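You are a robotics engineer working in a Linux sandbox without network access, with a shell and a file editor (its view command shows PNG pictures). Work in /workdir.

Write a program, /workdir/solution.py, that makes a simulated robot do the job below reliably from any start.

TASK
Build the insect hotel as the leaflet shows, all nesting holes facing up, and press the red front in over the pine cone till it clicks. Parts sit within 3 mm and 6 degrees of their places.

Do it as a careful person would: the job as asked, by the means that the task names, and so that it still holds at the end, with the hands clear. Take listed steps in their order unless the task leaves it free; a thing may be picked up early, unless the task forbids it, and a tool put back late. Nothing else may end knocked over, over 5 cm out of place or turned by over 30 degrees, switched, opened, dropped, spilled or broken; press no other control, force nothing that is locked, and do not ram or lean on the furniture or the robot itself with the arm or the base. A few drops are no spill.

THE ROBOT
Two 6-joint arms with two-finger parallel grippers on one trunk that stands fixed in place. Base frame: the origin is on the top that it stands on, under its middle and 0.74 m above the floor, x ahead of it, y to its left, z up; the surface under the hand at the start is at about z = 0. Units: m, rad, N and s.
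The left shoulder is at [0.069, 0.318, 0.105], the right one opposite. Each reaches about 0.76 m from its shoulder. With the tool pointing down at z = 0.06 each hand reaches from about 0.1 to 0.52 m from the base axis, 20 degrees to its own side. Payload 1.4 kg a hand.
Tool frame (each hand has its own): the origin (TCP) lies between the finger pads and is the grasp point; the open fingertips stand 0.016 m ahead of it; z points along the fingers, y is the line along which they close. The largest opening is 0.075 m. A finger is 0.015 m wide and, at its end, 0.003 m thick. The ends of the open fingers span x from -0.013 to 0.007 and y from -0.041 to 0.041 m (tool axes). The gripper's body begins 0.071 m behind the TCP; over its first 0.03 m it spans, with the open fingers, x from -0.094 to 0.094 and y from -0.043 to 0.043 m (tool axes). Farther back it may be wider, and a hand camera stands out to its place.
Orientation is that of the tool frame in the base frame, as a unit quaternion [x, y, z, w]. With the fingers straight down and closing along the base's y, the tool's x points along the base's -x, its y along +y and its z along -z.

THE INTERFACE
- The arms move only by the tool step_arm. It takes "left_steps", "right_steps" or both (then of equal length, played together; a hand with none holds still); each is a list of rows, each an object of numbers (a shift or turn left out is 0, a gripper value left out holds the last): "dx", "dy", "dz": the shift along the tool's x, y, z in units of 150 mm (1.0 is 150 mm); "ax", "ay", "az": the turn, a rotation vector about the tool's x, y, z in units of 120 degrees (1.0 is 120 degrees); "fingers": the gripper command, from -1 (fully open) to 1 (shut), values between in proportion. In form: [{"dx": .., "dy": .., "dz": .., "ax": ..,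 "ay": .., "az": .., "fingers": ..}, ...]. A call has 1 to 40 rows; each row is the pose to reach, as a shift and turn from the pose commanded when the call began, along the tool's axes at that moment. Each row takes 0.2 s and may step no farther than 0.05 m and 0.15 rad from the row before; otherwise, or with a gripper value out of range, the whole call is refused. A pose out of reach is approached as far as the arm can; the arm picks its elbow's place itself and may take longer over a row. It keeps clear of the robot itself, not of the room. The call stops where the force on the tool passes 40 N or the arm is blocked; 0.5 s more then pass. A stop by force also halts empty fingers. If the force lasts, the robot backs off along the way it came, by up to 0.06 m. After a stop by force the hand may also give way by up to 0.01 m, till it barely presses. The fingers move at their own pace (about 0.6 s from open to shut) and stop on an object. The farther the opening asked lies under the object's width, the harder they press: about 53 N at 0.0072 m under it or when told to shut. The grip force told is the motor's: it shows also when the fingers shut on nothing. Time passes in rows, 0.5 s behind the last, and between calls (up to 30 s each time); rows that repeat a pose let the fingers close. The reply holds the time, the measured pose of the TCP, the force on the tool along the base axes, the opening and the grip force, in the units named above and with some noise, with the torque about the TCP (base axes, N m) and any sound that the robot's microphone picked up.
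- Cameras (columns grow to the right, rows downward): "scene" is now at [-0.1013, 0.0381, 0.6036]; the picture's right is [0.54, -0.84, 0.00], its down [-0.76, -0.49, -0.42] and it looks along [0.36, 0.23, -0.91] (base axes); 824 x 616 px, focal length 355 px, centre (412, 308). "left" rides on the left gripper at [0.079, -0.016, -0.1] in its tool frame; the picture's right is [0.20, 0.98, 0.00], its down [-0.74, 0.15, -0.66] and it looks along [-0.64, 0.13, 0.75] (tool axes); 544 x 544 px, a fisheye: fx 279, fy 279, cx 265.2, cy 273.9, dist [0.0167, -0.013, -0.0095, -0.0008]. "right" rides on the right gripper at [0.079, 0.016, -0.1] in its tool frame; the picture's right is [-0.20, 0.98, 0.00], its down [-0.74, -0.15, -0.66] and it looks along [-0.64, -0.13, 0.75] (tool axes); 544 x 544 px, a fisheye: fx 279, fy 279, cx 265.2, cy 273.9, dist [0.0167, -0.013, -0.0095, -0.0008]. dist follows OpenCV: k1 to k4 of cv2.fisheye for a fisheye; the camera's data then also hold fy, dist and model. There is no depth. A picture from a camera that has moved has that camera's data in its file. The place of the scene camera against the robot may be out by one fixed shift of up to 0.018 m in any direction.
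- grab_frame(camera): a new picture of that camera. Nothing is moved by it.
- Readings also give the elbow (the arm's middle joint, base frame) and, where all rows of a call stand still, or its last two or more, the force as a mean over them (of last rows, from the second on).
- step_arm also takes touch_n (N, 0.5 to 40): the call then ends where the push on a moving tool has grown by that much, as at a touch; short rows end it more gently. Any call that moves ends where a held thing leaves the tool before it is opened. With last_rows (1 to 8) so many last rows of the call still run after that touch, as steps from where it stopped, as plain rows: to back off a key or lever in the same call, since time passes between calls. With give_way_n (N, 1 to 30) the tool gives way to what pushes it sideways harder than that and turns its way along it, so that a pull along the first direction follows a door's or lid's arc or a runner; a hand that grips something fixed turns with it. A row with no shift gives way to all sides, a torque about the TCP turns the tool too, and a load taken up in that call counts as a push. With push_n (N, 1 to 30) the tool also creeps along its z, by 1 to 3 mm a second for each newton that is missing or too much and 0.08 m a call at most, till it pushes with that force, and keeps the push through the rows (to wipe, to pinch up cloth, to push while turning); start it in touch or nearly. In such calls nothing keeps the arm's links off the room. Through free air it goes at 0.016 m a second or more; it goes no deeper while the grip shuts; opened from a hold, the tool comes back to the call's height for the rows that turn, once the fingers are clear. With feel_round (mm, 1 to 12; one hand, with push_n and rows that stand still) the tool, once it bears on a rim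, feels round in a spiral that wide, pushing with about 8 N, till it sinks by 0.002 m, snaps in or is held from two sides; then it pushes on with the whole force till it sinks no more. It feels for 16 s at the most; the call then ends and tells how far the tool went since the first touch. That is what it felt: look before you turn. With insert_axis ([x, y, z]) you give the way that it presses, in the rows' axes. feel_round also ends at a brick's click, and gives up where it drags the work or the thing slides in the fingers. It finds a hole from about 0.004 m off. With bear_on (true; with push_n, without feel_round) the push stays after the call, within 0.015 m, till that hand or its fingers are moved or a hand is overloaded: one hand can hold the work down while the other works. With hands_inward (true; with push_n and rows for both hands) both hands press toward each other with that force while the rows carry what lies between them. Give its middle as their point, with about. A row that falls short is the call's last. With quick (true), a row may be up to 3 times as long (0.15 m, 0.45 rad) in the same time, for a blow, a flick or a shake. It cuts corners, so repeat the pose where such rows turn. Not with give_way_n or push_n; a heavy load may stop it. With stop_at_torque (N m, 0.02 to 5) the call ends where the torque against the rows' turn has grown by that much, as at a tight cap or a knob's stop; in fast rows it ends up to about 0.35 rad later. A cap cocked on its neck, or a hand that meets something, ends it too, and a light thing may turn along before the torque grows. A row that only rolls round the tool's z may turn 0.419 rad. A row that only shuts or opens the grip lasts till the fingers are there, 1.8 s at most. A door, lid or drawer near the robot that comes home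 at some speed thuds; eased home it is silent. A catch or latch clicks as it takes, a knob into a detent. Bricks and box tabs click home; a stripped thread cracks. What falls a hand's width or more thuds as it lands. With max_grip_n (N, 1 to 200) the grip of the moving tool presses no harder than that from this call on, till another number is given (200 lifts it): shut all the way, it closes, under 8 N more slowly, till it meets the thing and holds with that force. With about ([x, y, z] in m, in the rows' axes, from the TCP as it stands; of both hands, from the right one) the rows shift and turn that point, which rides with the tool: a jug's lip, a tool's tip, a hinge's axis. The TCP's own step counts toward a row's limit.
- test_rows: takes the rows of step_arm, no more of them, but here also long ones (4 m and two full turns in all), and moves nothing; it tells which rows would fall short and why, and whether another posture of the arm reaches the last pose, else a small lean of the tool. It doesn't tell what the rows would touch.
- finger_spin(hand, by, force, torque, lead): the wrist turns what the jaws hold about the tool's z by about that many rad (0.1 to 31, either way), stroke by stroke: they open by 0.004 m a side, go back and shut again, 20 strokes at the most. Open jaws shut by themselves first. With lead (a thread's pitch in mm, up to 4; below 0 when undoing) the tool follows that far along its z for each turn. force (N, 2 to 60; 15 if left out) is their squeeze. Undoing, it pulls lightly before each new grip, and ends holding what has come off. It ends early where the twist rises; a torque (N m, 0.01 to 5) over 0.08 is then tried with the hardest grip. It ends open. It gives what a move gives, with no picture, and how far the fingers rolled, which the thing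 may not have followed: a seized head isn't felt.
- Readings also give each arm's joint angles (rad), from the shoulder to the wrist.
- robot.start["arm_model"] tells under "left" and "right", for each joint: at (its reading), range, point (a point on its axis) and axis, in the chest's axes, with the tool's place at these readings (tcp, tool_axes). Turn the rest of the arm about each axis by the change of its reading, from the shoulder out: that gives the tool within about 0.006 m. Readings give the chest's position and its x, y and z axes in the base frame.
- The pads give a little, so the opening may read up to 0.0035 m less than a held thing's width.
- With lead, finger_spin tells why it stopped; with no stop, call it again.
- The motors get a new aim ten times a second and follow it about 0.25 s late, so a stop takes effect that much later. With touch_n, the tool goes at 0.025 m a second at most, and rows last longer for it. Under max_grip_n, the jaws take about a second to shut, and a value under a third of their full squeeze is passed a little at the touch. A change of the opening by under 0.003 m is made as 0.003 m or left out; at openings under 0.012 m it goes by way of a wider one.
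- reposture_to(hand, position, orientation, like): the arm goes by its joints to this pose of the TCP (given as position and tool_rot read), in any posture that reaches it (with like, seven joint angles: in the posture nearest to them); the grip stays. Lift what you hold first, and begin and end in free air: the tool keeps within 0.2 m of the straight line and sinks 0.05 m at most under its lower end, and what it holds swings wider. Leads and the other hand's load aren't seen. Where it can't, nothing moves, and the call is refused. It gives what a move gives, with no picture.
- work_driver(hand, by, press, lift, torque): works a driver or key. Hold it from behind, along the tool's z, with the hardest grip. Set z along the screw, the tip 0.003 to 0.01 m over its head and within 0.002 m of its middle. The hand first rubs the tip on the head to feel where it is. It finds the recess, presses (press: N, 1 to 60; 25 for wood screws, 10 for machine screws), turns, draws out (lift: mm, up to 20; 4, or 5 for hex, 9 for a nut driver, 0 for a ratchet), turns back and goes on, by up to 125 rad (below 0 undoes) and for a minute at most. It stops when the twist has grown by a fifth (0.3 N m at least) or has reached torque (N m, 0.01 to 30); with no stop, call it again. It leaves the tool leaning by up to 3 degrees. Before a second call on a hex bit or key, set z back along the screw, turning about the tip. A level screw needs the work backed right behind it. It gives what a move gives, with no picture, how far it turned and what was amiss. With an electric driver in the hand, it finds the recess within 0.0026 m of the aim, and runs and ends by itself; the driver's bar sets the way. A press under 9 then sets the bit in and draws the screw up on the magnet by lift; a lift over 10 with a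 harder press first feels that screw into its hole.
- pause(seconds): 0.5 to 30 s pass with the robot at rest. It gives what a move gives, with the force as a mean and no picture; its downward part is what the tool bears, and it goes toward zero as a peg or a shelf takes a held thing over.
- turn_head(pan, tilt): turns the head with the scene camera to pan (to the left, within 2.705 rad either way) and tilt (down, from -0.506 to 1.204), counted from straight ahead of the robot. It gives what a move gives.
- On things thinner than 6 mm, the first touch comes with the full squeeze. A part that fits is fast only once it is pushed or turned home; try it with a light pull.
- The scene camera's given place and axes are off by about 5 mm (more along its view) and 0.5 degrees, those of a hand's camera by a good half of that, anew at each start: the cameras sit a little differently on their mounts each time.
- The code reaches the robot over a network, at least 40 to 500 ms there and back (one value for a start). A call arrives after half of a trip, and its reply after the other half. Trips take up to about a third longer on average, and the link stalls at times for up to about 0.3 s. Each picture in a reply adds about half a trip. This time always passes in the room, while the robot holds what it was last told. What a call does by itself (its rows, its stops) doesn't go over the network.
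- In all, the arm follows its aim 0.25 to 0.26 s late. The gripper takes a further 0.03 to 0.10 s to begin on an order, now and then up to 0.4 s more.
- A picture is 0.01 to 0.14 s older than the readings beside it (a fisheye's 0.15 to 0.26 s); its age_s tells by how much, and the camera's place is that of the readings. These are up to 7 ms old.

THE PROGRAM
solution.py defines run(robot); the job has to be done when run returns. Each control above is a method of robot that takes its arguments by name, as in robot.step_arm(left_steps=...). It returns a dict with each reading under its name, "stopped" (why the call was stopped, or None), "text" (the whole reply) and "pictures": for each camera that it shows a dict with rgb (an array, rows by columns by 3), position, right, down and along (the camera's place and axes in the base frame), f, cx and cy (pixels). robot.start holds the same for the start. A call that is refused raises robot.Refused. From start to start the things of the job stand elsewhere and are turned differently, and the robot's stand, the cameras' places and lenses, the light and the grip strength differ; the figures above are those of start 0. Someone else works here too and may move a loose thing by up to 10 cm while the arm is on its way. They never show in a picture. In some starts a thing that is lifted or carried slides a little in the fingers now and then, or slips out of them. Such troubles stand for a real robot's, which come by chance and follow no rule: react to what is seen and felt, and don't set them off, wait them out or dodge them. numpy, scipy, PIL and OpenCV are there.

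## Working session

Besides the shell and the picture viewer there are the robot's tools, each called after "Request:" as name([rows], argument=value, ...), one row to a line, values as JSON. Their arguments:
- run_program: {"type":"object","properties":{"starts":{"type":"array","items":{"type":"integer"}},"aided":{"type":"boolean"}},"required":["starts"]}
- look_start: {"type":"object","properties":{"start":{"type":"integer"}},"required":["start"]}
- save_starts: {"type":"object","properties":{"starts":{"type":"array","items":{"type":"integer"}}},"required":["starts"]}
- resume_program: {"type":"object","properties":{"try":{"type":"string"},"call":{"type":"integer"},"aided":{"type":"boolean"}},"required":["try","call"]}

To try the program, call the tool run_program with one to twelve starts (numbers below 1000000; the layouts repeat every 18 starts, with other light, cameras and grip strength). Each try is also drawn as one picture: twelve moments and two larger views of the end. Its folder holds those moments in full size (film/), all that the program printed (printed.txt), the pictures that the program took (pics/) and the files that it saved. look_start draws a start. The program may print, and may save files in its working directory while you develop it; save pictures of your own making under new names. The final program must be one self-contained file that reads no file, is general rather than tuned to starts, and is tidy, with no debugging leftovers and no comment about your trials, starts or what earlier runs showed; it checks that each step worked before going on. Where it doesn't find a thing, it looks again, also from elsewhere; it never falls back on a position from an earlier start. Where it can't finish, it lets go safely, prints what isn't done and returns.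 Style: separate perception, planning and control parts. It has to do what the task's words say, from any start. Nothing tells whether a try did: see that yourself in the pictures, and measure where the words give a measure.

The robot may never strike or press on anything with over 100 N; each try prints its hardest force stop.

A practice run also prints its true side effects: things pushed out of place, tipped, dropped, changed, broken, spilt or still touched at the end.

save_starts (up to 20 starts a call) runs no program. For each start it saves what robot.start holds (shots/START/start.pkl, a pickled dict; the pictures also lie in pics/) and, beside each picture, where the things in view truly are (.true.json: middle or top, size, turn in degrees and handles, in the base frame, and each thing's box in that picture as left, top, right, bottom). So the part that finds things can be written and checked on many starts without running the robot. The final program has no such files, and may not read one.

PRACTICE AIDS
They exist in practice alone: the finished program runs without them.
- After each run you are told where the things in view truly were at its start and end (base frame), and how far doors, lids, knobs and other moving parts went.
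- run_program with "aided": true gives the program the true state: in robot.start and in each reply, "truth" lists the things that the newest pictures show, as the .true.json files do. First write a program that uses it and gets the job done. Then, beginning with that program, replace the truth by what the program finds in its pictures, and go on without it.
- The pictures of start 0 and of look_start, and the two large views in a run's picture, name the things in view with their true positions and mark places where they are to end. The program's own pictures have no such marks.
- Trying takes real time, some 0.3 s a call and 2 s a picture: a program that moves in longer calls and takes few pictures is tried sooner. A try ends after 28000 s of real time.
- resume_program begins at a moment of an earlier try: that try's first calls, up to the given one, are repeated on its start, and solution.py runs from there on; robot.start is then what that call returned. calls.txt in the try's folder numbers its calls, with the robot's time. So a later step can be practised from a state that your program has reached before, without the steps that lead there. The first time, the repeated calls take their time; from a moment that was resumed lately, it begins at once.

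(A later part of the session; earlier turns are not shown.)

```bash
cd /workdir; cat src/c1_view.py src/c3_scene.py
```

```text
# =============================================================================
# Perception
# =============================================================================

class View:
    """A picture with its lens, the camera's pose and the things known to stand in its way.

    A hand's view also keeps the arm's `angles`, the `certainty` of its pose and, once measured, its pose `in_hotel`.
    """

    def __init__(self, picture):
        axes = np.array([picture["right"], picture["down"], picture["along"]], float).T
        self.pose = make_pose(picture["position"], Rotation.from_matrix(axes).as_matrix())
        self.rgb = np.asarray(picture["rgb"], np.uint8)
        self.focal = np.array([picture["f"], picture.get("fy", picture["f"])], float)
        self.centre = np.array([picture["cx"], picture["cy"]], float)
        self.fisheye = np.array(picture["dist"], float) if picture.get("model") == "fisheye" else None
        self.blockers = []
        self.angles = self.certainty = self.in_hotel = None
        self.white = np.full(3, 180.0)

    @functools.lru_cache(maxsize=8)
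    def channels(self):
        """Brightness and two colour differences."""
        red, green, blue = cv2.split(self.rgb.astype(np.float32))
        return cv2.merge([cv2.GaussianBlur(0.3 * red + 0.5 * green + 0.2 * blue, (0, 0), 0.6),
                          cv2.GaussianBlur(red - green, (0, 0), 0.9),
                          cv2.GaussianBlur(0.5 * (red + green) - blue, (0, 0), 0.9)])

    @functools.lru_cache(maxsize=8)
    def smoothed(self):
        return cv2.GaussianBlur(self.rgb, (0, 0), 1.0)

    def colours(self, points):
        """Red, green and blue where the points show, with the table taken as white."""
        pixels = np.clip(self.project(points).round().astype(int), 0, np.array(self.rgb.shape[1::-1]) - 1)
        return self.smoothed()[pixels[..., 1], pixels[..., 0]] / self.white

    def tints(self, points):
        return tints_of(self.colours(points))

    def for_edges_of(self, kind):
        """The view in which to fit such a part: for a scaly one, one that shows its silhouette only."""
        if not kind.scaly:
            return self
        view = copy.copy(self)
        tints = tints_of(cv2.GaussianBlur(self.rgb / self.white, (0, 0), 1.5))
        mask = cv2.GaussianBlur(120.0 * has_colour(tints, kind.colour) + 120.0 * looks_scaly(tints), (0, 0), 2)
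        view.rgb = np.dstack([mask.astype(np.uint8)] * 3)
        return view

    @property
    def eye(self):
        return self.pose[:3, 3]

    def project(self, points):
        local = (points - self.eye) @ self.pose[:3, :3]
        if self.fisheye is None:
            return self.centre + self.focal * local[..., :2] / np.maximum(local[..., 2:], 1e-3)
        radius = np.maximum(np.hypot(local[..., 0], local[..., 1]), 1e-9)
        angle = np.minimum(np.arctan2(radius, local[..., 2]), 1.4)
        bent = angle * np.polyval([*self.fisheye[::-1], 1.0], angle ** 2)
        return self.centre + self.focal * local[..., :2] * (bent / radius)[..., None]

    def contains(self, pixels, border=4):
        size = np.array(self.rgb.shape[1::-1])
        inside = np.all((pixels >= border) & (pixels < size - 1 - border), axis=-1)
        if self.fisheye is not None:
            inside &= np.linalg.norm(pixels - self.centre, axis=-1) < 1.07 * self.focal[0] - border
        return inside

    def shows(self, points, others=()):
        """Which points lie in the picture and not behind a blocker or another (shape, pose)."""
        shown = self.contains(self.project(points))
        for shape, pose, grown in [*self.blockers, *((shape, pose, 0.7 * MM) for shape, pose in others)]:
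            back = inverse(pose)
            eye = apply(back, self.eye)
            local = apply(back, points)
            near = shown & (np.linalg.norm(np.cross(eye, unit(local - eye)), axis=1) < shape.radius + grown)
            if near.any():
                shown[near] = ~shape.hides(local[near], eye, grown)
        return shown

    def in_line_with(self, points, clouds):
        """Which of these points in the picture show within the outline of one of the clouds of points."""
        covered = np.zeros(self.rgb.shape[:2], np.uint8)
        for pixels in map(self.project, clouds):
            if self.contains(pixels).any():
                cv2.fillConvexPoly(covered, cv2.convexHull(pixels[self.contains(pixels)].astype(np.int32)), 1)
        columns, rows = self.project(points).astype(int).T
        return covered[rows, columns] > 0

    def outline(self, shape, pose, others=()):
        """The shape's visible edge samples: indices, points, pixels and normals in the picture."""
        chosen = shape.visible(apply(inverse(pose), self.eye))
        chosen = chosen[self.shows(apply(pose, shape.points[chosen]), others)]
        points = apply(pose, shape.points[chosen])
        pixels = self.project(points)
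        along = self.project(points + 0.1 * MM * shape.tangents[chosen] @ pose[:3, :3].T) - pixels
        return chosen, points, pixels, unit(along)[:, ::-1] * [1, -1]

    def edge_strength(self, pixels, normals, reach):
        """The contrast across each edge sample at whole pixel steps from -reach to reach."""
        steps = np.arange(-reach - 0.5, reach + 1)[None, :, None]
        line = pixels[:, None] + steps * normals[:, None]
        along = (normals[:, ::-1] * [1, -1])[:, None]
        profile = sum(sample(self.channels(), line + side * along) for side in (-1.5, 0, 1.5)) / 3
        return np.linalg.norm(np.diff(profile, axis=1), axis=2)

    @functools.lru_cache(maxsize=6)
    def edge_map(self, blur):
        """Where there are edges and how they run: their normals at the doubled angle, blurred."""
        dy, dx = np.gradient(self.channels(), axis=(0, 1))
        xx, yy, xy = (dx * dx).sum(axis=2), (dy * dy).sum(axis=2), (dx * dy).sum(axis=2)
        return cv2.GaussianBlur(np.dstack([xx - yy, 2 * xy]) / (xx + yy + 100.0)[..., None], (0, 0), blur)


def tints_of(colours):
    """Hue, saturation and value."""
    if not colours.size:
        return colours
    return cv2.cvtColor(colours.astype(np.float32).reshape(1, -1, 3), cv2.COLOR_RGB2HSV).reshape(colours.shape)


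def has_colour(tints, colour):
    lowest, highest, palest = colour
    return ((tints[..., 0] - lowest) % 360 <= highest - lowest) & (tints[..., 1] >= palest) & (tints[..., 2] > 0.05)


def looks_scaly(tints):
    """Tells the cone from the wood around it."""
    return has_colour(tints, SCALES_COLOUR) & (tints[..., 2] < 0.6)


def likeness(tints, kind):
    """One for the colour of such a part, zero for the grey of table and mat, and a share for what may be any part."""
    return np.where(looks_scaly(tints) if kind.scaly else has_colour(tints, kind.colour), 1.0, 0.4 * has_colour(tints, ANY_PART))


def sample(image, pixels):
    """The image's values at a two-dimensional array of pixels."""
    return cv2.remap(image, pixels.astype(np.float32), None, cv2.INTER_LINEAR, borderMode=cv2.BORDER_REPLICATE)


class EdgeMatches:
    """The edges that a picture shows near the outline of a shape."""

    FAINTEST = 2.0

    def __init__(self, view, shape, pose, reach, others=()):
        self.view = view
        self.chosen, points, self.pixels, self.normals = view.outline(shape, pose, others)
        self.local = shape.points[self.chosen]
        sight = apply(inverse(pose), view.eye) - self.local
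        crease = np.sum(sight * shape.first[self.chosen], axis=1) * np.sum(sight * shape.second[self.chosen], axis=1) > 0
        self.worth = np.where(shape.on_hole[self.chosen], 0.05, np.where(crease, 0.35, 1.0))
        if not len(points):
            return
        strength = view.edge_strength(self.pixels, self.normals, reach + 1)
        before, here, after = strength[:, :-2], strength[:, 1:-1], strength[:, 2:]
        peak = (here >= before) & (here > after) & (here > self.FAINTEST)
        fraction = 0.5 * (after - before) / np.maximum(2 * here - before - after, 1e-6)
        self.offsets = np.arange(-reach, reach + 1) + np.where(peak, fraction, 0.0)
        self.salience = peak * here ** 2 / (here ** 2 + 25.0) * np.sqrt(here / strength.max(axis=1, keepdims=True).clip(1e-6))
        moved = view.project(points[:, None] + 0.1 * MM * np.eye(3)) - self.pixels[:, None]
        self.pull = np.sum(moved * self.normals[:, None], axis=2) / (0.1 * MM)

    def residuals(self, pose, tolerance):
        """For each sample the way to its likeliest edge (pixels), that edge's weight, and the Jacobian."""
        points = apply(pose, self.local)
        moved = np.sum((self.view.project(points) - self.pixels) * self.normals, axis=1)
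        gaps = self.offsets - moved[:, None]
        weights = self.salience / (1 + (gaps / tolerance) ** 2) ** 2
        best = np.arange(len(gaps)), weights.argmax(axis=1)
        return gaps[best], weights[best], np.hstack([self.pull, np.cross(points - pose[:3, 3], self.pull)])


class Fit:
    """A shape's pose, fitted to the edges in some views.

    `prior` is the information that ties it to `expected`. `support` is the share of the outline
    that the pictures confirm, `count` the number of samples in view, `information` what they tell.
    """

    NOISE = 0.8

    def __init__(self, shape, pose, views, prior, reach=6, others=(), expected=None):
        expected = pose if expected is None else expected
        self.pose, self.support, self.count, self.information = pose, 0.0, 0, np.zeros((6, 6))
        for reach in [step for step in (24, 12, 6, 3) if step <= reach] + [2]:
            matches = [EdgeMatches(view, shape, self.pose, reach, others) for view in views]
            matches = [match for match in matches if len(match.chosen)]
            if not matches:
                self.support, self.count = 0.0, 0
                return
            for tolerance in reach * np.array([0.8, 0.6, 0.45, 0.45]):
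                gaps, weights, jacobian = self._stack(matches, tolerance)
                weighted = jacobian.T * weights / (self.NOISE * max(1.0, reach / 3)) ** 2
                self.information = weighted @ jacobian
                pull = weighted @ gaps - prior @ difference(self.pose, expected)
                self.pose = nudged(self.pose, np.linalg.solve(self.information + prior, pull))
        weights = self._stack(matches, 1.8)[1]
        self.support, self.count = np.average(weights, weights=np.concatenate([m.worth for m in matches])), len(weights)

    def _stack(self, matches, tolerance):
        return [np.concatenate(column) for column in zip(*(m.residuals(self.pose, tolerance) for m in matches))]


def edge_score(view, shape, poses, blur, others=()):
    """How well the picture's edges run along the shape's outline, for a stack of similar poses."""
    chosen, _, _, normals = view.outline(shape, poses[0], others)
    stride = 1 + len(chosen) // 150
    chosen, normals = chosen[::stride], normals[::stride]
    if len(chosen) < 8:
        return np.zeros(len(poses))
    points = shape.points[chosen] @ poses[:, :3, :3].transpose(0, 2, 1) + poses[:, None, :3, 3]
    doubled = np.stack([normals[:, 0] ** 2 - normals[:, 1] ** 2, 2 * normals[:, 0] * normals[:, 1]], axis=1)
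    return np.sum(sample(view.edge_map(blur), view.project(points)) * doubled, axis=2).mean(axis=1)


def search(shape, pose, views, prior, others=(), tries=6, samples=4000):
    """The best fit among all poses that the prior allows."""
    changes = np.random.default_rng(0).multivariate_normal(np.zeros(6), np.linalg.inv(prior), samples)
    changes[0] = 0
    poses = nudged(pose, changes)
    scores = sum(edge_score(view, shape, poses, 4.0, others) for view in views)
    fits = [Fit(shape, start, views, prior, 12, others, pose) for start in poses[np.argsort(-scores)[:tries]]]
    return max(fits, key=lambda fit: fit.support)


class Thing:
    """One part. `seat` is set once it sits in the hotel, `ends_known` once it is clear which way round it is."""

    def __init__(self, kind, pose):
        self.kind, self.pose = kind, pose
        self.seat, self.troubles = None, 0
        self.ends_known = kind.marks is None and kind is not CONE

    def turn_right_way_round(self, views, scene, lead=1.0):
        """Takes on the likeliest of the poses that differ only in where the holes or the key are.

        Returns those that the views don't rule out.
        """
        poses, others = self.pose @ self.kind.lookalikes, scene.shapes(self)
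        verdicts = np.array([-1.0 if pose[2, 2] < -0.9 and scene.is_in_a_stand(pose)
                             else shows_marks(self.kind, pose, views, others) for pose in poses])
        second, best = np.sort(verdicts)[-2:]
        self.pose, self.ends_known = poses[verdicts.argmax()], best >= max(1, second + 0.5) or second <= -lead < best
        if self.ends_known:
            views = best_views(views, self.kind.shape, self.pose, others)
            self.pose = Fit(self.kind.shape, self.pose, views, spread(2 * MM, 0.02), 6, others).pose
        return poses[verdicts > -1]

    @property
    def position(self):
        return self.pose[:3, 3]

    @property
    def corners(self):
        return apply(self.pose, self.kind.shape.corners)


class Scene:
    """All that is known about what stands where. `lost_at` tells for a kind of part where one was last lost."""

    ROBOT = [box((-130, 30), (-32, 32), (0, 750)), turned_body([(60, 0), (60, 60)])]
    ROBOT += [turned_body([(46, 0), (46, 140)], (60, y)) for y in (-300, 300)]
    ROBOT += [box((22, 98), (y - 102, y + 102), (0, 12)) for y in (-300, 300)]

    def __init__(self, hotel):
        self.jig = self.hotel = hotel
        self.robot = np.eye(4)
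        self.things, self.lost_at = [], {}

    def move_hotel(self, pose):
        for thing in self.things:
            if thing.seat:
                thing.pose = pose @ inverse(self.hotel) @ thing.pose
        self.hotel = pose

    def shapes(self, without=None):
        return [(HOTEL, self.hotel)] + [(thing.kind.shape, thing.pose) for thing in self.things if thing is not without]

    def bodies(self, without=None):
        """The corners of each convex body that an arm must keep off."""
        groups = [(self.ROBOT, self.robot), (TRAY.solids + BACKDROP, self.jig)]
        groups += [(shape.solids, pose) for shape, pose in self.shapes(without)]
        return [apply(pose, solid.corners) for solids, pose in groups for solid in solids]

    def occupied(self, points, depth, hotel=HOTEL_BULK):
        """Which points lie this deep in something."""
        shapes = [(hotel, self.hotel), (TRAY, self.jig), *self.shapes()[1:]]
        return np.any([shape.distance(apply(inverse(pose), points)) < -depth for shape, pose in shapes], axis=0)

    def off_the_mat(self, points):
        """How far the points lie beside the mat; negative over it."""
        local, corners = apply(inverse(self.jig), points)[..., :2], TRAY.solids[0].corners[:, :2]
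        return np.maximum(corners.min(axis=0) - local, local - corners.max(axis=0)).max(axis=-1)

    def ground(self, points):
        """The height of table, mat, rack or stands under these points."""
        local, heights = apply(inverse(self.jig), points)[..., :2], np.zeros(points.shape[:-1])
        for solid in TRAY.solids:
            low, high = solid.corners.min(axis=0), solid.corners.max(axis=0)
            heights[np.all((local > low[:2]) & (local < high[:2]), axis=-1)] = high[2]
        return heights

    def slope(self, point, radius):
        """A level vector toward where the ground around the point is higher; zero if it is even."""
        ring = apply(turn(2, np.arange(24) * 15 * DEG), [[1.0, 0, 0]])[:, 0]
        return (self.ground(point + radius * ring) @ ring).round(6)

    def is_in_a_stand(self, pose):
        beside = apply(pose, MM * np.array([(42 * end, 9 * side, -30 * pose[2, 2]) for end in SIDES for side in SIDES]))
        return np.mean(self.ground(beside) > (MAT_TOP + 9) * MM) >= 0.5

    def is_at_the_hotel(self, thing):
        """Whether the part is in the hotel, on it, or where a roof board is to go."""
        x, y, _ = apply(inverse(self.hotel), thing.position)
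        return HOTEL_BULK.distance(np.array([x, y, 0.03])) < (25 if x > GABLE_BASE * MM else 10) * MM

    def sits_well(self, thing, pose):
        """Whether a part in this pose would be in its seat."""
        error = inverse(self.hotel @ thing.seat.pose) @ pose
        return np.linalg.norm(error[:2, 3]) < thing.seat.slack and error[2, 3] < 4 * MM and error[2, 2] > np.cos(8 * DEG)

    def empty_seats(self):
        return [seat for seat in SEATS if not any(thing.seat is seat for thing in self.things)]

    def loose(self, kind=None):
        return [thing for thing in self.things if not thing.seat and kind in (None, thing.kind)]

    def missing(self, kind):
        return sum(seat.kind is kind for seat in SEATS) - sum(thing.kind is kind for thing in self.things)


def grid(xs, ys, step):
    """Points at z = 0 that fill a rectangle."""
    return np.stack(np.meshgrid(np.arange(*xs, step), np.arange(*ys, step), [0.0]), axis=-1).reshape(-1, 3)


def table_colours(view, points):
    """The colours with which these points of the table show."""
    pixels = view.project(points[view.shows(points)]).astype(int)
    return view.rgb[pixels[:, 1], pixels[:, 0]].astype(float)


def white_of(colours):
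    """The bare table's colour, from samples of which some lie in shadow or on other things."""
    colours = colours[colours.min(axis=1) >= np.percentile(colours.min(axis=1), 40)] + 1
    return np.median(colours / colours[:, 1:2], axis=0) * np.median(colours[:, 1])


def find_hotel(view):
    """The hotel's pose on the table as the scene camera shows it, or None."""
    view.white = white_of(table_colours(view, grid((0.05, 0.16), (-0.2, 0.2), 0.01)))
    places = grid((0.15, 0.55), (-0.5, 0.5), 0.01)
    inside = grid((-0.06, 0.1), (-0.08, 0.09), 0.02) + [0, 0, 0.045]
    wooden = has_colour(view.tints(places[:, None] + inside), HOTEL_COLOUR).mean(axis=1)
    for _ in range(4):
        place = places[(wooden >= wooden.max() - 0.03) & (np.linalg.norm(places - places[wooden.argmax()], axis=1) < 0.08)]
        fit = search(HOTEL, make_pose(place.mean(axis=0)), [view], spread((0.02, 0.02, 0.01), (0.01, 0.01, 0.12)), tries=10)
        if fit.support > 0.5:
            return level_pose(*fit.pose[:2, 3], 0, yaw_of(fit.pose))
        wooden[np.linalg.norm(places - place.mean(axis=0), axis=1) < 0.1] = 0
    return None


def find_mount(views, opening, mount):
    """A hand camera's pose in the tool's axes, from where the fingers show in its views."""
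    views = [copy.copy(view) for view in views]
    for view in views:
        view.pose, view.blockers = mount, [(FINGER_RAIL, np.eye(4), 0.0)]
    fingers = Shape(finger_solids(opening, FINGER_LOOKS), spacing=2 * MM)
    return inverse(search(fingers, np.eye(4), views, spread(3 * MM, 0.005), tries=4).pose) @ mount


def arm_blockers(arm, camera):
    """The parts of an arm, as things that stand in a camera's way."""
    frames, gripper = arm.model.frames(arm.angles), gripper_shape(round(arm.opening, 3))
    blockers = [(shape, frames[joint], 5 * MM) for joint, shape in ARM_LINKS]
    if camera == arm.hand:
        return blockers + [(gripper, frames[-1], 1.5 * MM)]
    return blockers + [(gripper, frames[-1], 3 * MM), (CAMERA_MAST, frames[-1], 5 * MM)]
```

```bash
cd /workdir; cat src/d2_planner.py; sed -n '/^AHEAD/,$p' src/d1_room.py; cat dev/x8.py dev/cone10.py dev/ed.py
```

```text
def way_up(tools):
    """The direction nearest to straight up in which open fingers come off what lies between them."""
    closing = tools[..., :3, 1]
    return unit([0, 0, 1] - closing * closing[..., 2:])


def hovering(tools, corners):
    """The tool poses, drawn back along their way up till the fingertips are clear of a part with these corners."""
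    up = way_up(tools)[..., None, :]
    height = np.sum(corners * up, axis=-1).max(axis=-1) - np.sum(apply(tools, FINGERTIPS) * up, axis=-1).min(axis=-1)
    drawn = tools.copy()
    drawn[..., :3, 3] += up[..., 0, :] * (height[..., None] + 12 * MM)
    return drawn


SCOOPS = np.array([np.eye(4)] + [shift(0, 12 * MM * side, 10 * MM) @ turn(0, -25 * DEG * side)
                                 @ shift(0, -40 * MM * side, -16 * MM) for side in SIDES])


def lower_finger(tools):
    """The side (1 or -1) of the finger that is right under the other one, or 0."""
    return -(tools[..., 2, 1] / 0.9).astype(int)


def scooping(tools):
    """The tool poses for grasps that may be level, at the edge of a board that lies on its key.

    There the hand slants and opens fully, so that its lower finger goes under the edge and tips the board up.
    """
    return tools @ SCOOPS[lower_finger(tools)]


def drawn_back(tools):
    """Where scooping tools start to slide along the ground."""
    drawn = tools.copy()
    drawn[..., :2, 3] -= 16 * MM * tools[..., :2, 2]
    return drawn


def flanking(point, normal):
    """Tool poses that have the tips of the shut fingers at this point and a flank of them facing along the level normal."""
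    yaw = np.arctan2(normal[1], normal[0])
    tools = np.array([turn(2, yaw + side * np.pi / 2) @ turn(1, np.pi + pitch * DEG)
                      for side in SIDES for pitch in range(-40, 50, 10)])
    tips = apply(tools, FINGERTIPS)
    tools[:, :3, 3] = point - np.column_stack([tips[..., :2].mean(axis=1), tips[..., 2].min(axis=1)])
    return tools


class Leg:
    """One carry: the arm takes the thing with `grasp` (the tool in the thing's axes), opened to `opening`.

    It brings it to the pose `station` on the table, or else into its seat; either turned by `symmetry`.
    With a `width` of zero, the shut fingers only shove it there.
    """

    def __init__(self, thing, arm, grasp, width, opening, station, symmetry):
        self.thing, self.arm, self.grasp, self.width = thing, arm, grasp, width
        self.is_scoop = lower_finger(thing.pose @ grasp) != 0
        self.opening = FULL_OPENING if self.is_scoop else opening
        self.station, self.symmetry = station, symmetry


class Planner:
    """Chooses part, arm and grasp, by way of stations on the table where no one grasp does it all.

    Its cost tables have the axes arm, pose, symmetry and grasp.
    """

    CLEARANCES, RELEASE, ELBOW_ROOM, REGRASP = (18 * MM, 8 * MM), 6 * MM, 0.16, 2.5

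    def __init__(self, scene, arms, obstacles, kind):
        self.scene, self.arms, self.obstacles, self.kind = scene, arms, obstacles, kind

    def _costs(self, arm, poses, tools, openings, obstacles, seat=None):
        """What it costs the arm to hold the part in each pose with that tool pose, and to open the fingers there."""
        way = [tools, hovering(tools, apply(poses, self.kind.shape.corners))]
        if seat:
            way += [self.scene.hotel @ step @ inverse(poses[0]) @ tools for step in (seat.above, seat.way[-1])]
        postures = np.array([arm.model.angles(step, 2) for step in way])
        margin, ease = arm.kinematics.margin(postures).min(axis=0), leeway(arm, postures).min(axis=0)
        frames = arm.model.frames(np.nan_to_num(postures[0]))
        drop = np.maximum(-headroom(frames, openings, obstacles), 0)
        if seat and seat.hand is not None:
            drop = np.where(gap(tools, self.scene.hotel @ seat.hand)[1] < 3 * DEG, 0.0, 1.0)
        crowding = np.clip((-headroom(frames, openings, obstacles, True) - drop) / (10 * MM), 0, 1)
        costs = np.maximum(1 - ease / 0.25, 0) ** 2 + np.maximum(0.04 - ease, 0) / 0.025 + 6 * (ease < 0)
        costs += drop / (15 * MM if seat else 0.6 * MM) + 0.5 * crowding
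        costs += 1 + tools[:, 2, 2] + 3 * np.abs(tools[:, 2, 1])
        if seat and self.kind is FRONT:
            costs += np.linalg.norm(frames[:, 3:5, :2, 3] - tools[:, None, :2, 3], axis=2).sum(axis=1) / 0.1
        if seat and self.kind in (BOARD, BLOCK):
            costs += 1.5 * self.REGRASP * (tools[:, 2, 2] > -np.cos(36 * DEG))
        for setback in arm.setbacks:
            distance = np.linalg.norm(tools[:, :2, 3] - setback[:2, 3], axis=1)
            costs += 3 * np.exp(-(distance / 0.025) ** 2 - (gap(tools, setback)[1] / 0.35) ** 2)
        return np.where((margin > 0.04) & (ease > -0.12) & (drop <= (seat.drop if seat else 3 * MM)), costs, np.inf)

    def _table(self, poses, clearance, without=None, seat=None):
        """The costs of all grasps of the part in these poses, with the fingers opened by so much."""
        kind = self.kind
        tools = poses[:, None, None] @ (kind.symmetries[:, None] @ kind.grasps)
        costs = np.full((len(self.arms), *tools.shape[:3]), np.inf)
        scoops = (lower_finger(tools) != 0) & kind.at_thin_edge & (without is not None)
        tools[scoops] = scooping(tools[scoops])
        for arm, table in zip(self.arms, costs):
            chosen = np.argwhere((tools[..., 2, 2] < -0.3) & (scoops | (np.abs(tools[..., 2, 1]) < (0.75 if without else 0.55))))
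            chosen = chosen[arm.kinematics.margin(arm.kinematics.angles(tools[tuple(chosen.T)])) > -0.03]
            obstacles = self.obstacles(arm, without)
            for first in range(0, len(chosen), 1000):
                index = pose, _, grasp = tuple(chosen[first:first + 1000].T)
                openings = np.where(scoops[index], FULL_OPENING, np.minimum(kind.widths[grasp] + clearance, FULL_OPENING))
                table[index] = self._costs(arm, poses[pose], tools[index], openings, obstacles, seat)
            index = np.nonzero(scoops & np.isfinite(table))
            if len(index[0]):
                at_start = self._costs(arm, poses[index[0]], drawn_back(tools[index]), FULL_OPENING, obstacles)
                table[index] = np.maximum(table[index], at_start)
        return costs

    def _stations(self, without=None):
        """Poses in which the part can be put down on free and even ground."""
        kind, obstacles = self.kind, Obstacles(self.scene.bodies(without))
        places = apply(self.scene.jig, grid(*WORK_AREA, 0.015))
        places[:, 2] = self.scene.ground(places)
        reach = np.min([np.linalg.norm(places[:, :2] - arm.kinematics.base[:2], axis=1) for arm in self.arms], axis=0)
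        places = places[(reach > 0.17) & (reach < 0.42) & (places[:, 2] < (MAT_TOP + 1) * MM)]
        stations = []
        for rest in kind.rests:
            turns = len(kind.symmetries) if rest is UPRIGHT else 1
            for yaw in np.arange(0, 360 / turns, 30) * DEG:
                pose = shift(z=-apply(rest, kind.shape.corners)[:, 2].min()) @ turn(2, yaw) @ rest
                footprint = places[:, None] + apply(pose, kind.inside) * 1.15
                free = places[(obstacles.height(footprint, 3).max(axis=1) < places[:, 2] + 2 * MM)
                              & (np.abs(self.scene.off_the_mat(footprint)).min(axis=1) > 10 * MM)
                              & (np.ptp(self.scene.ground(footprint), axis=1) == 0)]
                if len(free):
                    middle = np.linalg.norm(free - [0.2, 0, 0], axis=1).argmin()
                    stations += [make_pose(place) @ pose for place in free[spread_out(free, middle, 40 if turns > 2 else 14)]]
        return np.reshape(stations, (-1, 4, 4))

    def _best_leg(self, things, targets, stations):
        """The cheapest leg and its cost, given the cost table of the places to go to: the seat, then the stations."""
        best, least = None, np.inf
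        onward = targets.min(axis=(1, 2))[:, None, None] + self.kind.grasp_costs
        for thing, (narrow, clearance) in itertools.product(things, enumerate(self.CLEARANCES)):
            costs = self._table(thing.pose[None], clearance, thing) + onward + 0.7 * narrow + thing.troubles
            if costs.min() < least:
                least = costs.min()
                arm, _, symmetry, grasp = np.unravel_index(costs.argmin(), costs.shape)
                target, turned = np.unravel_index(targets[arm, ..., grasp].argmin(), targets.shape[1:3])
                symmetry, width = self.kind.symmetries[symmetry], self.kind.widths[grasp]
                best = Leg(thing, self.arms[arm], symmetry @ self.kind.grasps[grasp], width, min(width + clearance, FULL_OPENING),
                           stations[target - 1] if target else None, self.kind.symmetries[turned] @ inverse(symmetry))
        return best, least

    def toward(self, seat, things):
        """The first leg of the best way to get one of these things into the seat, or None."""
        only = things[0] if len(things) == 1 else None
        targets = into_seat = self._table((self.scene.hotel @ seat.pose)[None], self.RELEASE, only, seat)
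        leg, cost = self._best_leg(things, into_seat, None)
        if cost > self.REGRASP + 1:
            stations = self._stations()
            at_stations = self._table(stations, self.CLEARANCES[0])
            for _ in range(4):
                onward = at_stations + targets.min(axis=(1, 2))[:, None, None] + self.kind.grasp_costs
                targets = np.hstack([into_seat, at_stations + onward.min(axis=(0, 2, 3))[:, None, None] + self.REGRASP])
            leg, cost = self._best_leg(things, targets, stations)
        log("plan", self.kind.name, cost, into_seat.min(axis=(1, 2, 3)))  # dev
        return leg

    def aside(self, thing, place):
        """A leg that only takes this part well away from a place, or None."""
        stations = self._stations()
        stations = stations[np.linalg.norm(stations[:, :3, 3] - place, axis=1) > self.ELBOW_ROOM]
        costs = self._table(np.array([thing.pose, *stations]), self.CLEARANCES[0])
        costs[:, 0] = np.inf
        costs[:, 1:] += self.REGRASP * (1 - stations[:, 2, 2, None, None])
        return self._best_leg([thing], costs, stations)[0]

    def shove(self, thing):
        """For a flat part that no hand can take, a leg that shoves it to where one is likely to, or None."""
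        obstacles, points = Obstacles(self.scene.bodies(thing)), apply(thing.pose, self.kind.shape.points)
        ground, best, least = self.scene.ground(thing.position[None])[0], None, np.inf
        axes = [unit(side * axis * [1, 1, 0]) for axis in thing.pose[:3, :3].T for side in SIDES if abs(axis[2]) < 0.5]
        for normal, offset, length in itertools.product(axes, (-0.025, 0, 0.025), (0.05, 0.1, 0.15)):
            behind = ((points - thing.position) @ normal).min() - 12 * MM
            start = thing.position + behind * normal + offset * np.cross([0, 0, 1], normal)
            moves = np.outer(np.linspace(0, length, 16), unit(thing.position - start))
            track = apply(inverse(self.scene.jig), thing.position + moves)[:, :2]
            outside = np.abs(track - np.clip(track, *WORK_AREA.T)).sum(axis=1)
            if outside[-1] > outside[0] or obstacles.headroom(points + moves[4:, None], 0).min() < -4 * MM:
                continue
            goal = shift(*moves[-1, :2], self.scene.ground(thing.position + moves[-1:])[0] - ground) @ thing.pose
            doubts = nudged(goal, [[0, 0, 0, 0, 0, yaw] for yaw in (-0.2, 0, 0.2)])
            onward = np.minimum(self._table(doubts, self.CLEARANCES[0], thing).min(axis=(0, 2, 3)), 12).mean() + 5 * length
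            tools = flanking(np.append(start[:2], ground + 4 * MM), normal)
            for arm in self.arms if onward < least else ():
                room = self.obstacles(arm, thing)
                costs = onward + np.max([self._costs(arm, thing.pose[None], shift(*move) @ tools, 0.0, room)
                                         for move in moves[::3]], axis=0)
                if costs.min() < least:
                    least, grasp = costs.min(), inverse(thing.pose) @ tools[costs.argmin()]
                    best = Leg(thing, arm, grasp, 0.0, 0.0, goal, np.eye(4))
        log("shove", least)  # dev
        return best

    def refuge(self, arm):
        """A station at which the arm can put down what it holds, or None."""
        poses = (self._stations(arm.held)[:, None] @ self.kind.symmetries).reshape(-1, 4, 4)
        poses = poses[(poses @ inverse(arm.grip))[:, 2, 2] < -0.3]
        opening = min(arm.opening + self.CLEARANCES[0], FULL_OPENING)
        costs = self._costs(arm, poses, poses @ inverse(arm.grip), opening, self.obstacles(arm, arm.held))
        return poses[costs.argmin()] if np.isfinite(costs).any() else None
AHEAD, BESIDE_THE_FINGERS = [(-0.2, 0, 1)], [(-0.45, 0.6, 0.68), (-0.45, -0.6, 0.68)]


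def viewpoints(arm, point, distances, obstacles, sights=AHEAD):
    """Free postures from which the hand's camera sees the point along one of the sights, and the camera's places."""
    random = np.random.default_rng(0)
    cameras = np.tile(np.eye(4), (12000 * len(sights), 1, 1))
    cameras[:, :3, :3] = Rotation.random(len(cameras), random_state=0).as_matrix()
    in_camera = np.repeat(unit(np.array(sights)) @ arm.model.mount[:3, :3], 12000, axis=0)
    sight = np.sum(cameras[:, :3, :3] * in_camera[:, None], axis=2)
    cameras[:, :3, 3] = point - sight * random.uniform(*distances, (len(cameras), 1))
    postures = arm.model.angles(cameras[sight[:, 2] < -0.35] @ inverse(arm.model.mount), 1)
    postures = postures[(leeway(arm, postures) > 0.12) & (np.abs(postures[:, 4]) < 1.0)]
    frames = arm.model.frames(postures)
    free = headroom(frames, arm.opening, obstacles, True) > 25 * MM
    free &= apply(frames[:, -1], np.vstack([BODY_PROBES, PINCH[:3, 3]]))[..., 2].min(axis=1, initial=1) > 125 * MM
    return postures[free], (frames[free, -1] @ arm.model.mount)[:, :3, 3]

PICK={s:[15] for s in range(1000)}
_N=int(os.environ.get('NPUT',5)); _R={}
_TOP=[(0.05,y,1) for y in (-0.5,-0.25,0,0.25,0.5)]
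def _true(shop,arm):
    for cam in (arm.hand,'scene'):
        T=[t for t in shop.robot.grab_frame(camera=cam).get('truth') or [] if t['name']=='pine cone']
        if T: return np.array(T[0]['centre'])-[_OFF[0]-.105,_OFF[1]+.02,0],T[0]['tilt'],T[0].get('turn')
    return np.full(3,np.nan),None,None
def _note(tag,shop,arm,**k):
    p,t,y=_true(shop,arm); sc=shop.scene
    with open('cone.txt','a') as f: print(repr(dict(tag=tag,call=_S['calls'],view=_S['n']-1,arm=arm.hand,true=p.tolist(),tilt=t,turn=y,jig=sc.jig.tolist(),hotel=sc.hotel.tolist(),tool=arm.tool.tolist(),**{a:np.array(b).tolist() for a,b in k.items()})),file=f)
_lc=Lookout.look_closely
def _close(self,arm,thing):
    before=thing.pose; _lc(self,arm,thing); _note('closely',self.shop,arm,pose=thing.pose,before=before)
Lookout.look_closely=_close
_lift=Builder.lift
def _l(self,arm):
    _note('shut',self.shop,arm,pose=arm.tool@arm.grip,opening=arm.opening); _lift(self,arm)
Builder.lift=_l
_lead=Builder.lead_in
def _li(self,arm,seat,hotel,holding):
    _note('above',self.shop,arm,pose=arm.tool@arm.grip,found=hotel); ok=_lead(self,arm,seat,hotel,holding)
    _note('in',self.shop,arm,pose=arm.tool@arm.grip,found=hotel); return ok
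Builder.lead_in=_li
def _cs(self,thing,views):
    arm=min(self.shop.arms,key=lambda a:np.linalg.norm(a.tool[:3,3]-thing.position)); _note('free',self.shop,arm); vs=[]
    for k in range(2):
        vs+=self.lookout.look_at(thing.position,lambda e:8*unit(e-thing.position)[:,2]-2*np.linalg.norm(e-thing.position,axis=1)-.3*sum(np.linalg.norm(e-v.eye,axis=1)<.04 for v in vs),(0.15,0.24),_TOP)
        arm=min(self.shop.arms,key=lambda a:np.linalg.norm(a.tool[:3,3]-thing.position)); _note('top',self.shop,arm); log('TOP',unit(vs[-1].eye-thing.position),np.linalg.norm(vs[-1].eye-thing.position))
    self.lookout.look_at_hotel(vs[-1])
    p=_true(self.shop,arm)[0]
    if np.isfinite(p).all(): thing.pose=shift(*(apply(self.scene.jig,p)-thing.position)[:2])@thing.pose
Builder.check_seat=_cs
_build=Builder.build
def _b(self):
    rng=np.random.default_rng(_START); seat=SEATS[15]
    for i in range(_N):
        _build(self)
        if i==_N-1: break
        th=[t for t in self.scene.things if t.kind is CONE][0]; th.seat=None; th.troubles=0; PL=self.planner(CONE)
        arm=min(self.shop.arms,key=lambda a:_S['used']!=a.hand); th.pose=make_pose(th.position); leg=Leg(th,arm,shift(z=3.5*MM)@turn(1,151*DEG)@inverse(PINCH),.040,.049,None,np.eye(4))
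        Lookout.look_closely=lambda *a:None
        try:
            self.pick(leg); st=PL._stations(th); st=st[st[:,2,2]>.9]; loc=apply(inverse(self.scene.jig),st[:,:3,3]); st=st[np.argsort(np.linalg.norm(loc[:,:2]-[.16,.18]+rng.normal(0,.04,2),axis=1))[:6]]
            P=(st[:,None]@CONE.symmetries).reshape(-1,4,4); c=PL._costs(arm,P,P@inverse(arm.grip),.06,self.shop.obstacles(arm,th))+rng.uniform(0,.7,len(P)); pose=P[c.argmin()] if np.isfinite(c.min()) else PL.refuge(arm)
            self.carry(arm,shift(z=25*MM)@pose); self.lower(arm,pose); th.pose=shift(*rng.normal(0,.001,2))@level_pose(*pose[:3,3],0); th.ends_known=True
        except Mishap as m:
            log('MISHAP x8',m); self.recover(arm)
        Lookout.look_closely=_close
Builder.build=_b
_lg=Builder.let_go
def _let(self,arm):
    if arm.held.seat: _S['used']=arm.hand; _S['tool']=shift(*((self.scene.hotel@arm.held.seat.pose)[:3,3]-(arm.tool@arm.grip)[:3,3])*[1,1,0])@arm.tool
    _lg(self,arm)
Builder.let_go=_let
Lookout.misplaced_parts=lambda self:[]

if 'mock' in os.getcwd(): cone_axis=lambda *a:(0,0,1)
exec(open('/workdir/dev/lib.py').read())
nan=np.nan
def cycles(run=34):
  for d in sorted(glob.glob('/workdir/runs/%03d_start*'%run)):
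    cur={}
    for l in open(d+'/cone.txt'):
        r=eval(l); r={k:(np.array(v) if isinstance(v,list) else v) for k,v in r.items()}; r['dir']=d
        if r['tag']=='closely': cur={}
        if r['tag']=='top':
            cur.setdefault('top',[]).append(r)
            if len(cur['top'])==2: yield d,cur; cur={}
        else: cur.setdefault(r['tag'],r) if r['tag']=='shut' else cur.update({r['tag']:r})
if __name__=='__main__':
  f=lambda a:'%5.1f %5.1f'%tuple(a[:2]*1e3)
  print('            table t-b | shut t-b  | above t-b z | in t-b      | in b-want | free-in | end | hotel shift')
  for d,c in cycles():
    if 'closely' not in c: continue
    tb=lambda r:r['true']-apply(inverse(r['jig']),r['pose'][:3,3]); tf=lambda r:r['true']-apply(inverse(r['found']),r['pose'][:3,3])
    i=c['in']; print(d[-3:],i['arm'][0],'|',f(tb(c['closely'])),'|',f(tb(c['shut'])),'|',f(tf(c['above'])),'%4.1f'%(tf(c['above'])[2]*1e3),'|',f(tf(i)),'%4.1f'%(tf(i)[2]*1e3),'|',f(apply(inverse(i['found']),i['pose'][:3,3])-[.096,0,0]),'z%4.1f'%(i['true'][2]*1e3-40.5),'|',f(c['free']['true']-i['true']),'|',f(c['free']['true']-[.096,0,0]),'|',f((inverse(i['jig'])@i['hotel'])[:3,3]),c['above']['tilt'],i['tilt'],c['free']['tilt'])
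import glob
def path(k): return k if '/' in k else glob.glob('/workdir/src/%s_*.py'%k.rstrip('_'))[0]
def sub(k, old, new):
    p=path(k); s=open(p).read()
    if s.count(old)!=1: return print('FAILED',s.count(old),p,old[:80])
    open(p,'w').write(s.replace(old,new))
def between(k, a, b, new):
    p=path(k); s=open(p).read()
    if s.count(a)!=1 or (b and b not in s[s.index(a)+1:]): return print('FAILED',s.count(a),p,a[:80])
    i=s.index(a); j=s.index(b,i+1) if b else len(s); open(p,'w').write(s[:i]+new+s[j:])
```

```bash
cd /workdir; cat src/c4_finder.py
```

```text
def best_views(views, shape, pose, others, count=4):
    """The views that show a shape best, from different sides."""
    points = apply(pose, shape.points[::1 + len(shape.points) // 20])
    sights = np.array([view.eye for view in views]) - pose[:3, 3]
    merits = np.array([view.shows(points, others).mean() ** 2 * view.focal[0] for view in views])
    merits *= (0.5 + unit(sights)[:, 2]) / np.linalg.norm(sights, axis=1)
    chosen = []
    while len(chosen) < count and merits.max() > 40:
        chosen.append(views[merits.argmax()])
        merits *= np.minimum(1, np.linalg.norm(unit(sights) - unit(sights[merits.argmax()]), axis=1) / 0.7)
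    return chosen


def tints_within(kind, pose, views, others):
    """The tints that the views show where a part in this pose would be."""
    points = apply(pose, kind.inside)
    return np.vstack([view.tints(points[view.shows(points, others)]) for view in views])


def judge_holes(within, around, colour):
    """From the colours within the expected holes and around them: 1 for holes, -1 for a plain face, else 0."""
    contrast = 1 - np.median(within[:, 0]) / max(around[:, 0].min(), 1e-3)
    return 1 if contrast > 0.3 else -int(contrast < 0.15 and has_colour(tints_of(around), colour).mean() > 0.5)


def judge_key(above, upon):
    """From the colours above a board's expected key and upon it: 1 for wood under green, -1 for one colour, else 0."""
    green, wooden = ([has_colour(tints_of(colours), colour).mean() > 0.6 for colours in (above, upon)]
                     for colour in (BOARD.colour, KEY_COLOUR))
    return 1 if green[0] and wooden[1] else -int(all(green) or all(wooden))


def shows_marks(kind, pose, views, others):
    """Whether the holes or the key are where this pose has them: 1 or more if surely so, -1 or less if surely not."""
    clear, spots = [], [apply(pose, marks + MM * np.array(kind.marked_face)) for marks in kind.marks]
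    for view in views:
        sight = apply(inverse(pose), view.eye) - kind.marks[0].mean(axis=0)
        slant = unit(sight) @ kind.marked_face
        clearness = slant * view.focal[0] / np.linalg.norm(sight) * MM
        if slant > 0.4 and clearness > 0.5:
            if min(view.shows(points, [*others, (kind.shape, pose)]).mean() for points in spots) > 0.45:
                clear.append((clearness, view))
    verdict = 0.0
    for clearness, view in sorted(clear, key=lambda item: -item[0])[:3]:
        fit = Fit(kind.shape, pose, [view], spread(3 * MM, 0.02), 6, others)
        dark, light = (view.colours(points[view.shows(points, others)])
                       for points in (apply(fit.pose, marks) for marks in kind.marks))
        if fit.support > 0.45 and len(dark) > 1 and len(light) > 2:
            answer = judge_key(dark, light) if kind is BOARD else judge_holes(dark, light, kind.colour)
            log("    marks", kind.name, pose, clearness, answer)  # dev
            verdict += clearness * answer * (2 if answer > 0 else min(clearness, 1))
    return verdict


def cone_axis(middle, views, others):
    """The direction from the pine cone's smooth base to its tip: the one round which its scales run in rings."""
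    around = np.vstack([[0, 0, 1], Rotation.random(600, random_state=0).apply([0, 0, 1])])
    axes = around[(around[:, 2] == 1) | (np.abs(around[:, 2] + 0.15) < 0.65)]
    points, rings, scores = middle + 18 * MM * around, np.cross(axes[:, None], around), np.zeros(len(axes))
    for view in views:
        seen = (around @ unit(view.eye - middle) > 0.5) & view.shows(points, others)
        if seen.sum() >= 20:
            pixels = view.project(points[seen])
            x, y = np.moveaxis(unit(view.project(points[seen] + MM * rings[:, seen]) - pixels + 1e-9), -1, 0)
            scores += np.sum(sample(view.edge_map(1.5), pixels[None]) * np.dstack([y * y - x * x, -2 * x * y]), axis=(1, 2))
            fine, coarse = (cv2.GaussianBlur(np.log(view.rgb[..., 1] + 5.0), (0, 0), blur) for blur in (0.7, 2))
            roughness = sample(cv2.GaussianBlur(np.abs(fine - coarse), (0, 0), 2), pixels[None])[0] + 1e-6
            scores += (axes @ around[seen].T < -0.85) @ (1.3 - 2 * roughness / np.percentile(roughness, 70))
    return axes[0 if scores[0] >= 0.3 * scores.max() else scores.argmax()]


def fit_cone(scene, place, views, others):
    """The fit of the pine cone near a place. It is nearly a ball, so its scales have to tell how it lies."""
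    edged, pose = [view.for_edges_of(CONE) for view in views], shift(*place[:2], scene.ground(place[None])[0] - CONE.bottom)
    fit = search(CONE.shape, pose, edged, spread((6 * MM, 6 * MM, 0.5 * MM), 0.005), others, 2, 400)
    x, y, z = cone_axis(fit.pose[:3, 3], views, others)
    if z == 1:
        return fit
    return Fit(CONE.shape, fit.pose @ turn(2, np.arctan2(y, x)) @ turn(1, np.arccos(z)), edged, spread(3 * MM, 0.02), 6, others)


class Finder:
    """Finds parts in a set of views: colours that agree from all sides propose places, edges confirm them."""

    CORNER, CELL, CELLS = np.array([-0.27, -0.62, 0.004]), np.array([0.007, 0.007, 0.012]), (80, 178, 8)
    RESTING, LEANING = spread((7 * MM, 7 * MM, 0.3 * MM), (0.005, 0.005, 0.1)), spread(6 * MM, 0.17)

    def __init__(self, scene, views):
        self.scene, self.views = scene, views
        self.points = apply(scene.jig, self.CORNER + self.CELL * np.indices(self.CELLS).reshape(3, -1).T)
        known = [apply(pose, shape.points) for shape, pose in scene.shapes()]
        known += [apply(scene.jig, solid.corners) for solid in TRAY.solids[1:]]
        self.samples = []
        for view in views:
            cells = np.flatnonzero(np.linalg.norm(self.points - view.eye, axis=1) < (2 if view.fisheye is None else 0.42))
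            cells = cells[view.shows(self.points[cells], [(HOTEL_BULK, scene.hotel)])]
            x, y, z = unit(view.eye - self.points[cells]).T
            sides = np.where(z > 0.9, 6, np.round(np.arctan2(y, x) * 3 / np.pi) % 6).astype(np.uint8)
            self.samples.append((sides, cells.astype(np.int32), view.tints(self.points[cells]).astype(np.float16),
                                 view.in_line_with(self.points[cells], known)))

    def _agreement(self, kind):
        """A function that tells for points of the room from what share of the sides they show the colour of such a part."""
        seen, matched = np.zeros((2, 7, len(self.points)), np.float32)
        for sides, cells, tints, explained in self.samples:
            seen[sides, cells] += 1
            matched[sides, cells] += np.minimum(likeness(tints.astype(np.float32), kind), 1 - 0.55 * explained)
        agreement = (matched / seen.clip(1)).sum(axis=0) / ((seen > 0).sum(axis=0) + 0.3)
        likely = np.flatnonzero(agreement > 0.3)
        agreement[likely[self.scene.occupied(self.points[likely], -2 * MM)]] = 0.2

        def at(points):
            cells = (apply(inverse(self.scene.jig), points) - self.CORNER) / self.CELL
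            return ndimage.map_coordinates(agreement.reshape(self.CELLS), np.moveaxis(cells, -1, 0), order=1, mode="nearest")

        return at

    def _resting(self, kind, at):
        """Poses at rest on the ground in which the part would fill cells of its colour, the best first."""
        poses, scores = [], []
        around = apply(turn(2, np.arange(4) * np.pi / 2), [[kind.shape.radius / 5, 0, 0]])[:, 0]
        for rest in kind.rests[:3]:
            places = self.points[::self.CELLS[2]].copy()
            places[:, 2] = self.scene.ground(places) - apply(rest, kind.shape.corners)[:, 2].min()
            places = places[at(places[:, None] + around).max(axis=1) > 0.47]
            for yaw in np.arange(0, kind.period(rest), min(15 * DEG, 7 * MM / kind.shape.radius)):
                poses.append(nudged(turn(2, yaw) @ rest, np.hstack([places, 0 * places])))
                scores.append(at(apply(poses[-1], kind.inside)).mean(axis=1) * (1.06 if kind is BOARD and rest is UPRIGHT else 1))
        poses, scores = np.concatenate(poses), np.concatenate(scores)
        return poses[np.argsort(-scores)[:np.count_nonzero(scores > 0.42)]]

    def _tumbled(self, kind, at):
        """As _resting, for a part that leans or lies on others: random poses, each improved by small changes."""
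        random, distances = np.random.default_rng(0), np.linalg.norm(self.points - self.scene.lost_at[kind], axis=1)
        places = self.points[np.argsort(2 * np.maximum(distances, 0.12) - at(self.points))[:1000]]

        def scores(poses):
            lowest = apply(poses, kind.shape.corners)[..., 2].min(axis=-1)
            return at(apply(poses, kind.inside)).mean(axis=-1) * (lowest > -2 * MM) - lowest

        turns = Rotation.random(20000, random_state=0).as_rotvec()
        poses = nudged(np.eye(4), np.hstack([random.choice(places, len(turns)), turns]))
        poses = poses[np.argsort(-scores(poses))[:400]]
        for step in np.linspace(1, 0.3, 40):
            changed = nudged(poses, random.normal(0, step * np.repeat([5 * MM, 0.15], 3), (len(poses), 6)))
            poses = np.where((scores(changed) > scores(poses))[:, None, None], changed, poses)
        return poses[np.argsort(-scores(poses))[:np.count_nonzero(scores(poses) > 0.55)]]

    def _examine(self, kind, poses, starts, prior):
        """The best fit that starts from any of these neighbouring proposals, and its merit."""
        others = self.scene.shapes()
        views = best_views(self.views, kind.shape, poses[0], others)
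        if not views:
            return poses[0], 0.0
        edged = [view.for_edges_of(kind) for view in views]
        fits = [fit_cone(self.scene, poses[0, :3, 3], views, others)] if kind is CONE else []
        while len(poses) and len(fits) < starts and kind is not CONE:
            fits.append(search(kind.shape, poses[0], edged, prior, others, tries=1, samples=500))
            poses = poses[kind.mismatch(poses, poses[0]) > 16 * MM]
        fit = max(fits, key=lambda fit: fit.support)
        slope = self.scene.slope(fit.pose[:3, 3], kind.shape.radius)
        if not kind.scaly and (fit.support < 0.75 if slope.any() else 0.35 < fit.support < 0.5):
            fits = [Fit(kind.shape, other.pose, edged, self.LEANING, 12, others) for other in fits]
            best = max(fits, key=lambda other: other.support)
            tipped = nudged(fit.pose, np.outer([0.2, 0.4], [0, 0, 0.01, *unit(np.cross(slope, [0, 0, 1]))]))
            fits += [search(kind.shape, start, edged, self.LEANING, others, 2, 2000) for start in (best.pose, *tipped)
                     if best.support < 0.7]
            fit = max([fit] + fits, key=lambda other: other.support + 0.06 * (other is fit))
        purity = likeness(tints_within(kind, fit.pose, views, others), kind)
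        solid = has_colour(tints_within(kind, fit.pose, self.views, others), ANY_PART)
        if not len(purity):
            return fit.pose, 0.0
        log("  examined", kind.name, fit.pose, fit.support, purity.mean(), solid.mean())  # dev
        merit = fit.support * min(1.0, purity.mean() / 0.65) * min(1.0, solid.mean() / 0.9)
        return fit.pose, merit * (1.0 if len(views) > 1 else 0.48)

    def _accept(self, kind, pose):
        """Takes a part into the scene, unless something else is known to be in its place."""
        if self.scene.missing(kind) and self.scene.occupied(apply(pose, kind.inside), 1 * MM).mean() < 0.1:
            self.scene.things.append(Thing(kind, pose))

    def _candidates(self, kind):
        """Yields fitted poses with their merit, for as long as such a part is missing."""
        at, is_stray = self._agreement(kind), kind in self.scene.lost_at and kind is not CONE
        for propose, places, starts, prior in ((self._resting, 2 * self.scene.missing(kind) + 8, 4, self.RESTING),
                                               (self._tumbled, 3, 20, self.LEANING))[:1 + is_stray]:
            poses = propose(kind, at) if self.scene.missing(kind) else []
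            for _ in range(places):
                if len(poses) and self.scene.missing(kind):
                    near = np.linalg.norm(poses[:, :2, 3] - poses[0, :2, 3], axis=1) < 20 * MM
                    pose, merit = self._examine(kind, poses[near], starts, prior)
                    inside = kind.shape.distance(apply(inverse(pose) @ poses, kind.inside[:12])) < 4 * MM
                    poses = poses[~(near | inside.any(axis=1) & (merit > 0.48))]
                    yield pose, merit

    def find(self, kind):
        """Adds to the scene what it finds of the missing parts of this kind. Returns places that deserve a closer look."""
        doubtful = []
        for pose, merit in self._candidates(kind):
            if merit > 0.6:
                self._accept(kind, pose)
            elif merit > 0.25:
                doubtful.append((merit, pose))
        doubtful.sort(key=lambda item: -item[0])
        for merit, pose in doubtful:
            if merit > 0.48:
                self._accept(kind, pose)
        return [pose[:3, 3] for merit, pose in doubtful if merit <= 0.48 and self.scene.missing(kind)]

    def find_in_the_hotel(self, kind):
        """Looks for a part that has fallen into or onto the hotel, where only its edges can tell it from the wood."""
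        scene, others, obstacles = self.scene, self.scene.shapes(), Obstacles(self.scene.bodies())
        places = grid((-0.045, 0.12), (-0.066, 0.07), 0.012)
        places = apply(scene.hotel, places[HOTEL_BULK.distance(places + [0, 0, 0.03]) < -0.015])
        views, poses = best_views(self.views, HOTEL_BULK, scene.hotel, (), 3), []
        for rest in kind.rests[:3]:
            for yaw in np.arange(0, kind.period(rest), 22.5 * DEG):
                poses.append(nudged(turn(2, yaw) @ rest, np.hstack([places, 0 * places])))
                ground = obstacles.height(apply(poses[-1], 0.8 * kind.inside), 0).max(axis=1)
                poses[-1][:, 2, 3] = ground - apply(rest, kind.shape.corners)[:, 2].min()
        poses, finds = np.concatenate(poses), []
        scores = [sum(edge_score(view, kind.shape, pose[None], 3.0, others)[0] for view in views) for pose in poses]
        poses = poses[np.argsort(scores)[::-1]]
        while len(poses) and len(finds) < 30:
            pose, merit = self._examine(kind, poses[:1], 1, self.LEANING)
            finds.append((merit * (scene.occupied(apply(pose, kind.inside), MM, HOTEL).mean() < 0.1), pose))
            poses = poses[kind.mismatch(poses, poses[0]) > 16 * MM]
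        merit, pose = max(finds, key=lambda find: find[0])
        log("in the hotel", kind.name, pose, merit, np.sort([find[0] for find in finds])[-5:])  # dev
        if merit > 0.58:
            scene.things.append(Thing(kind, pose))
```

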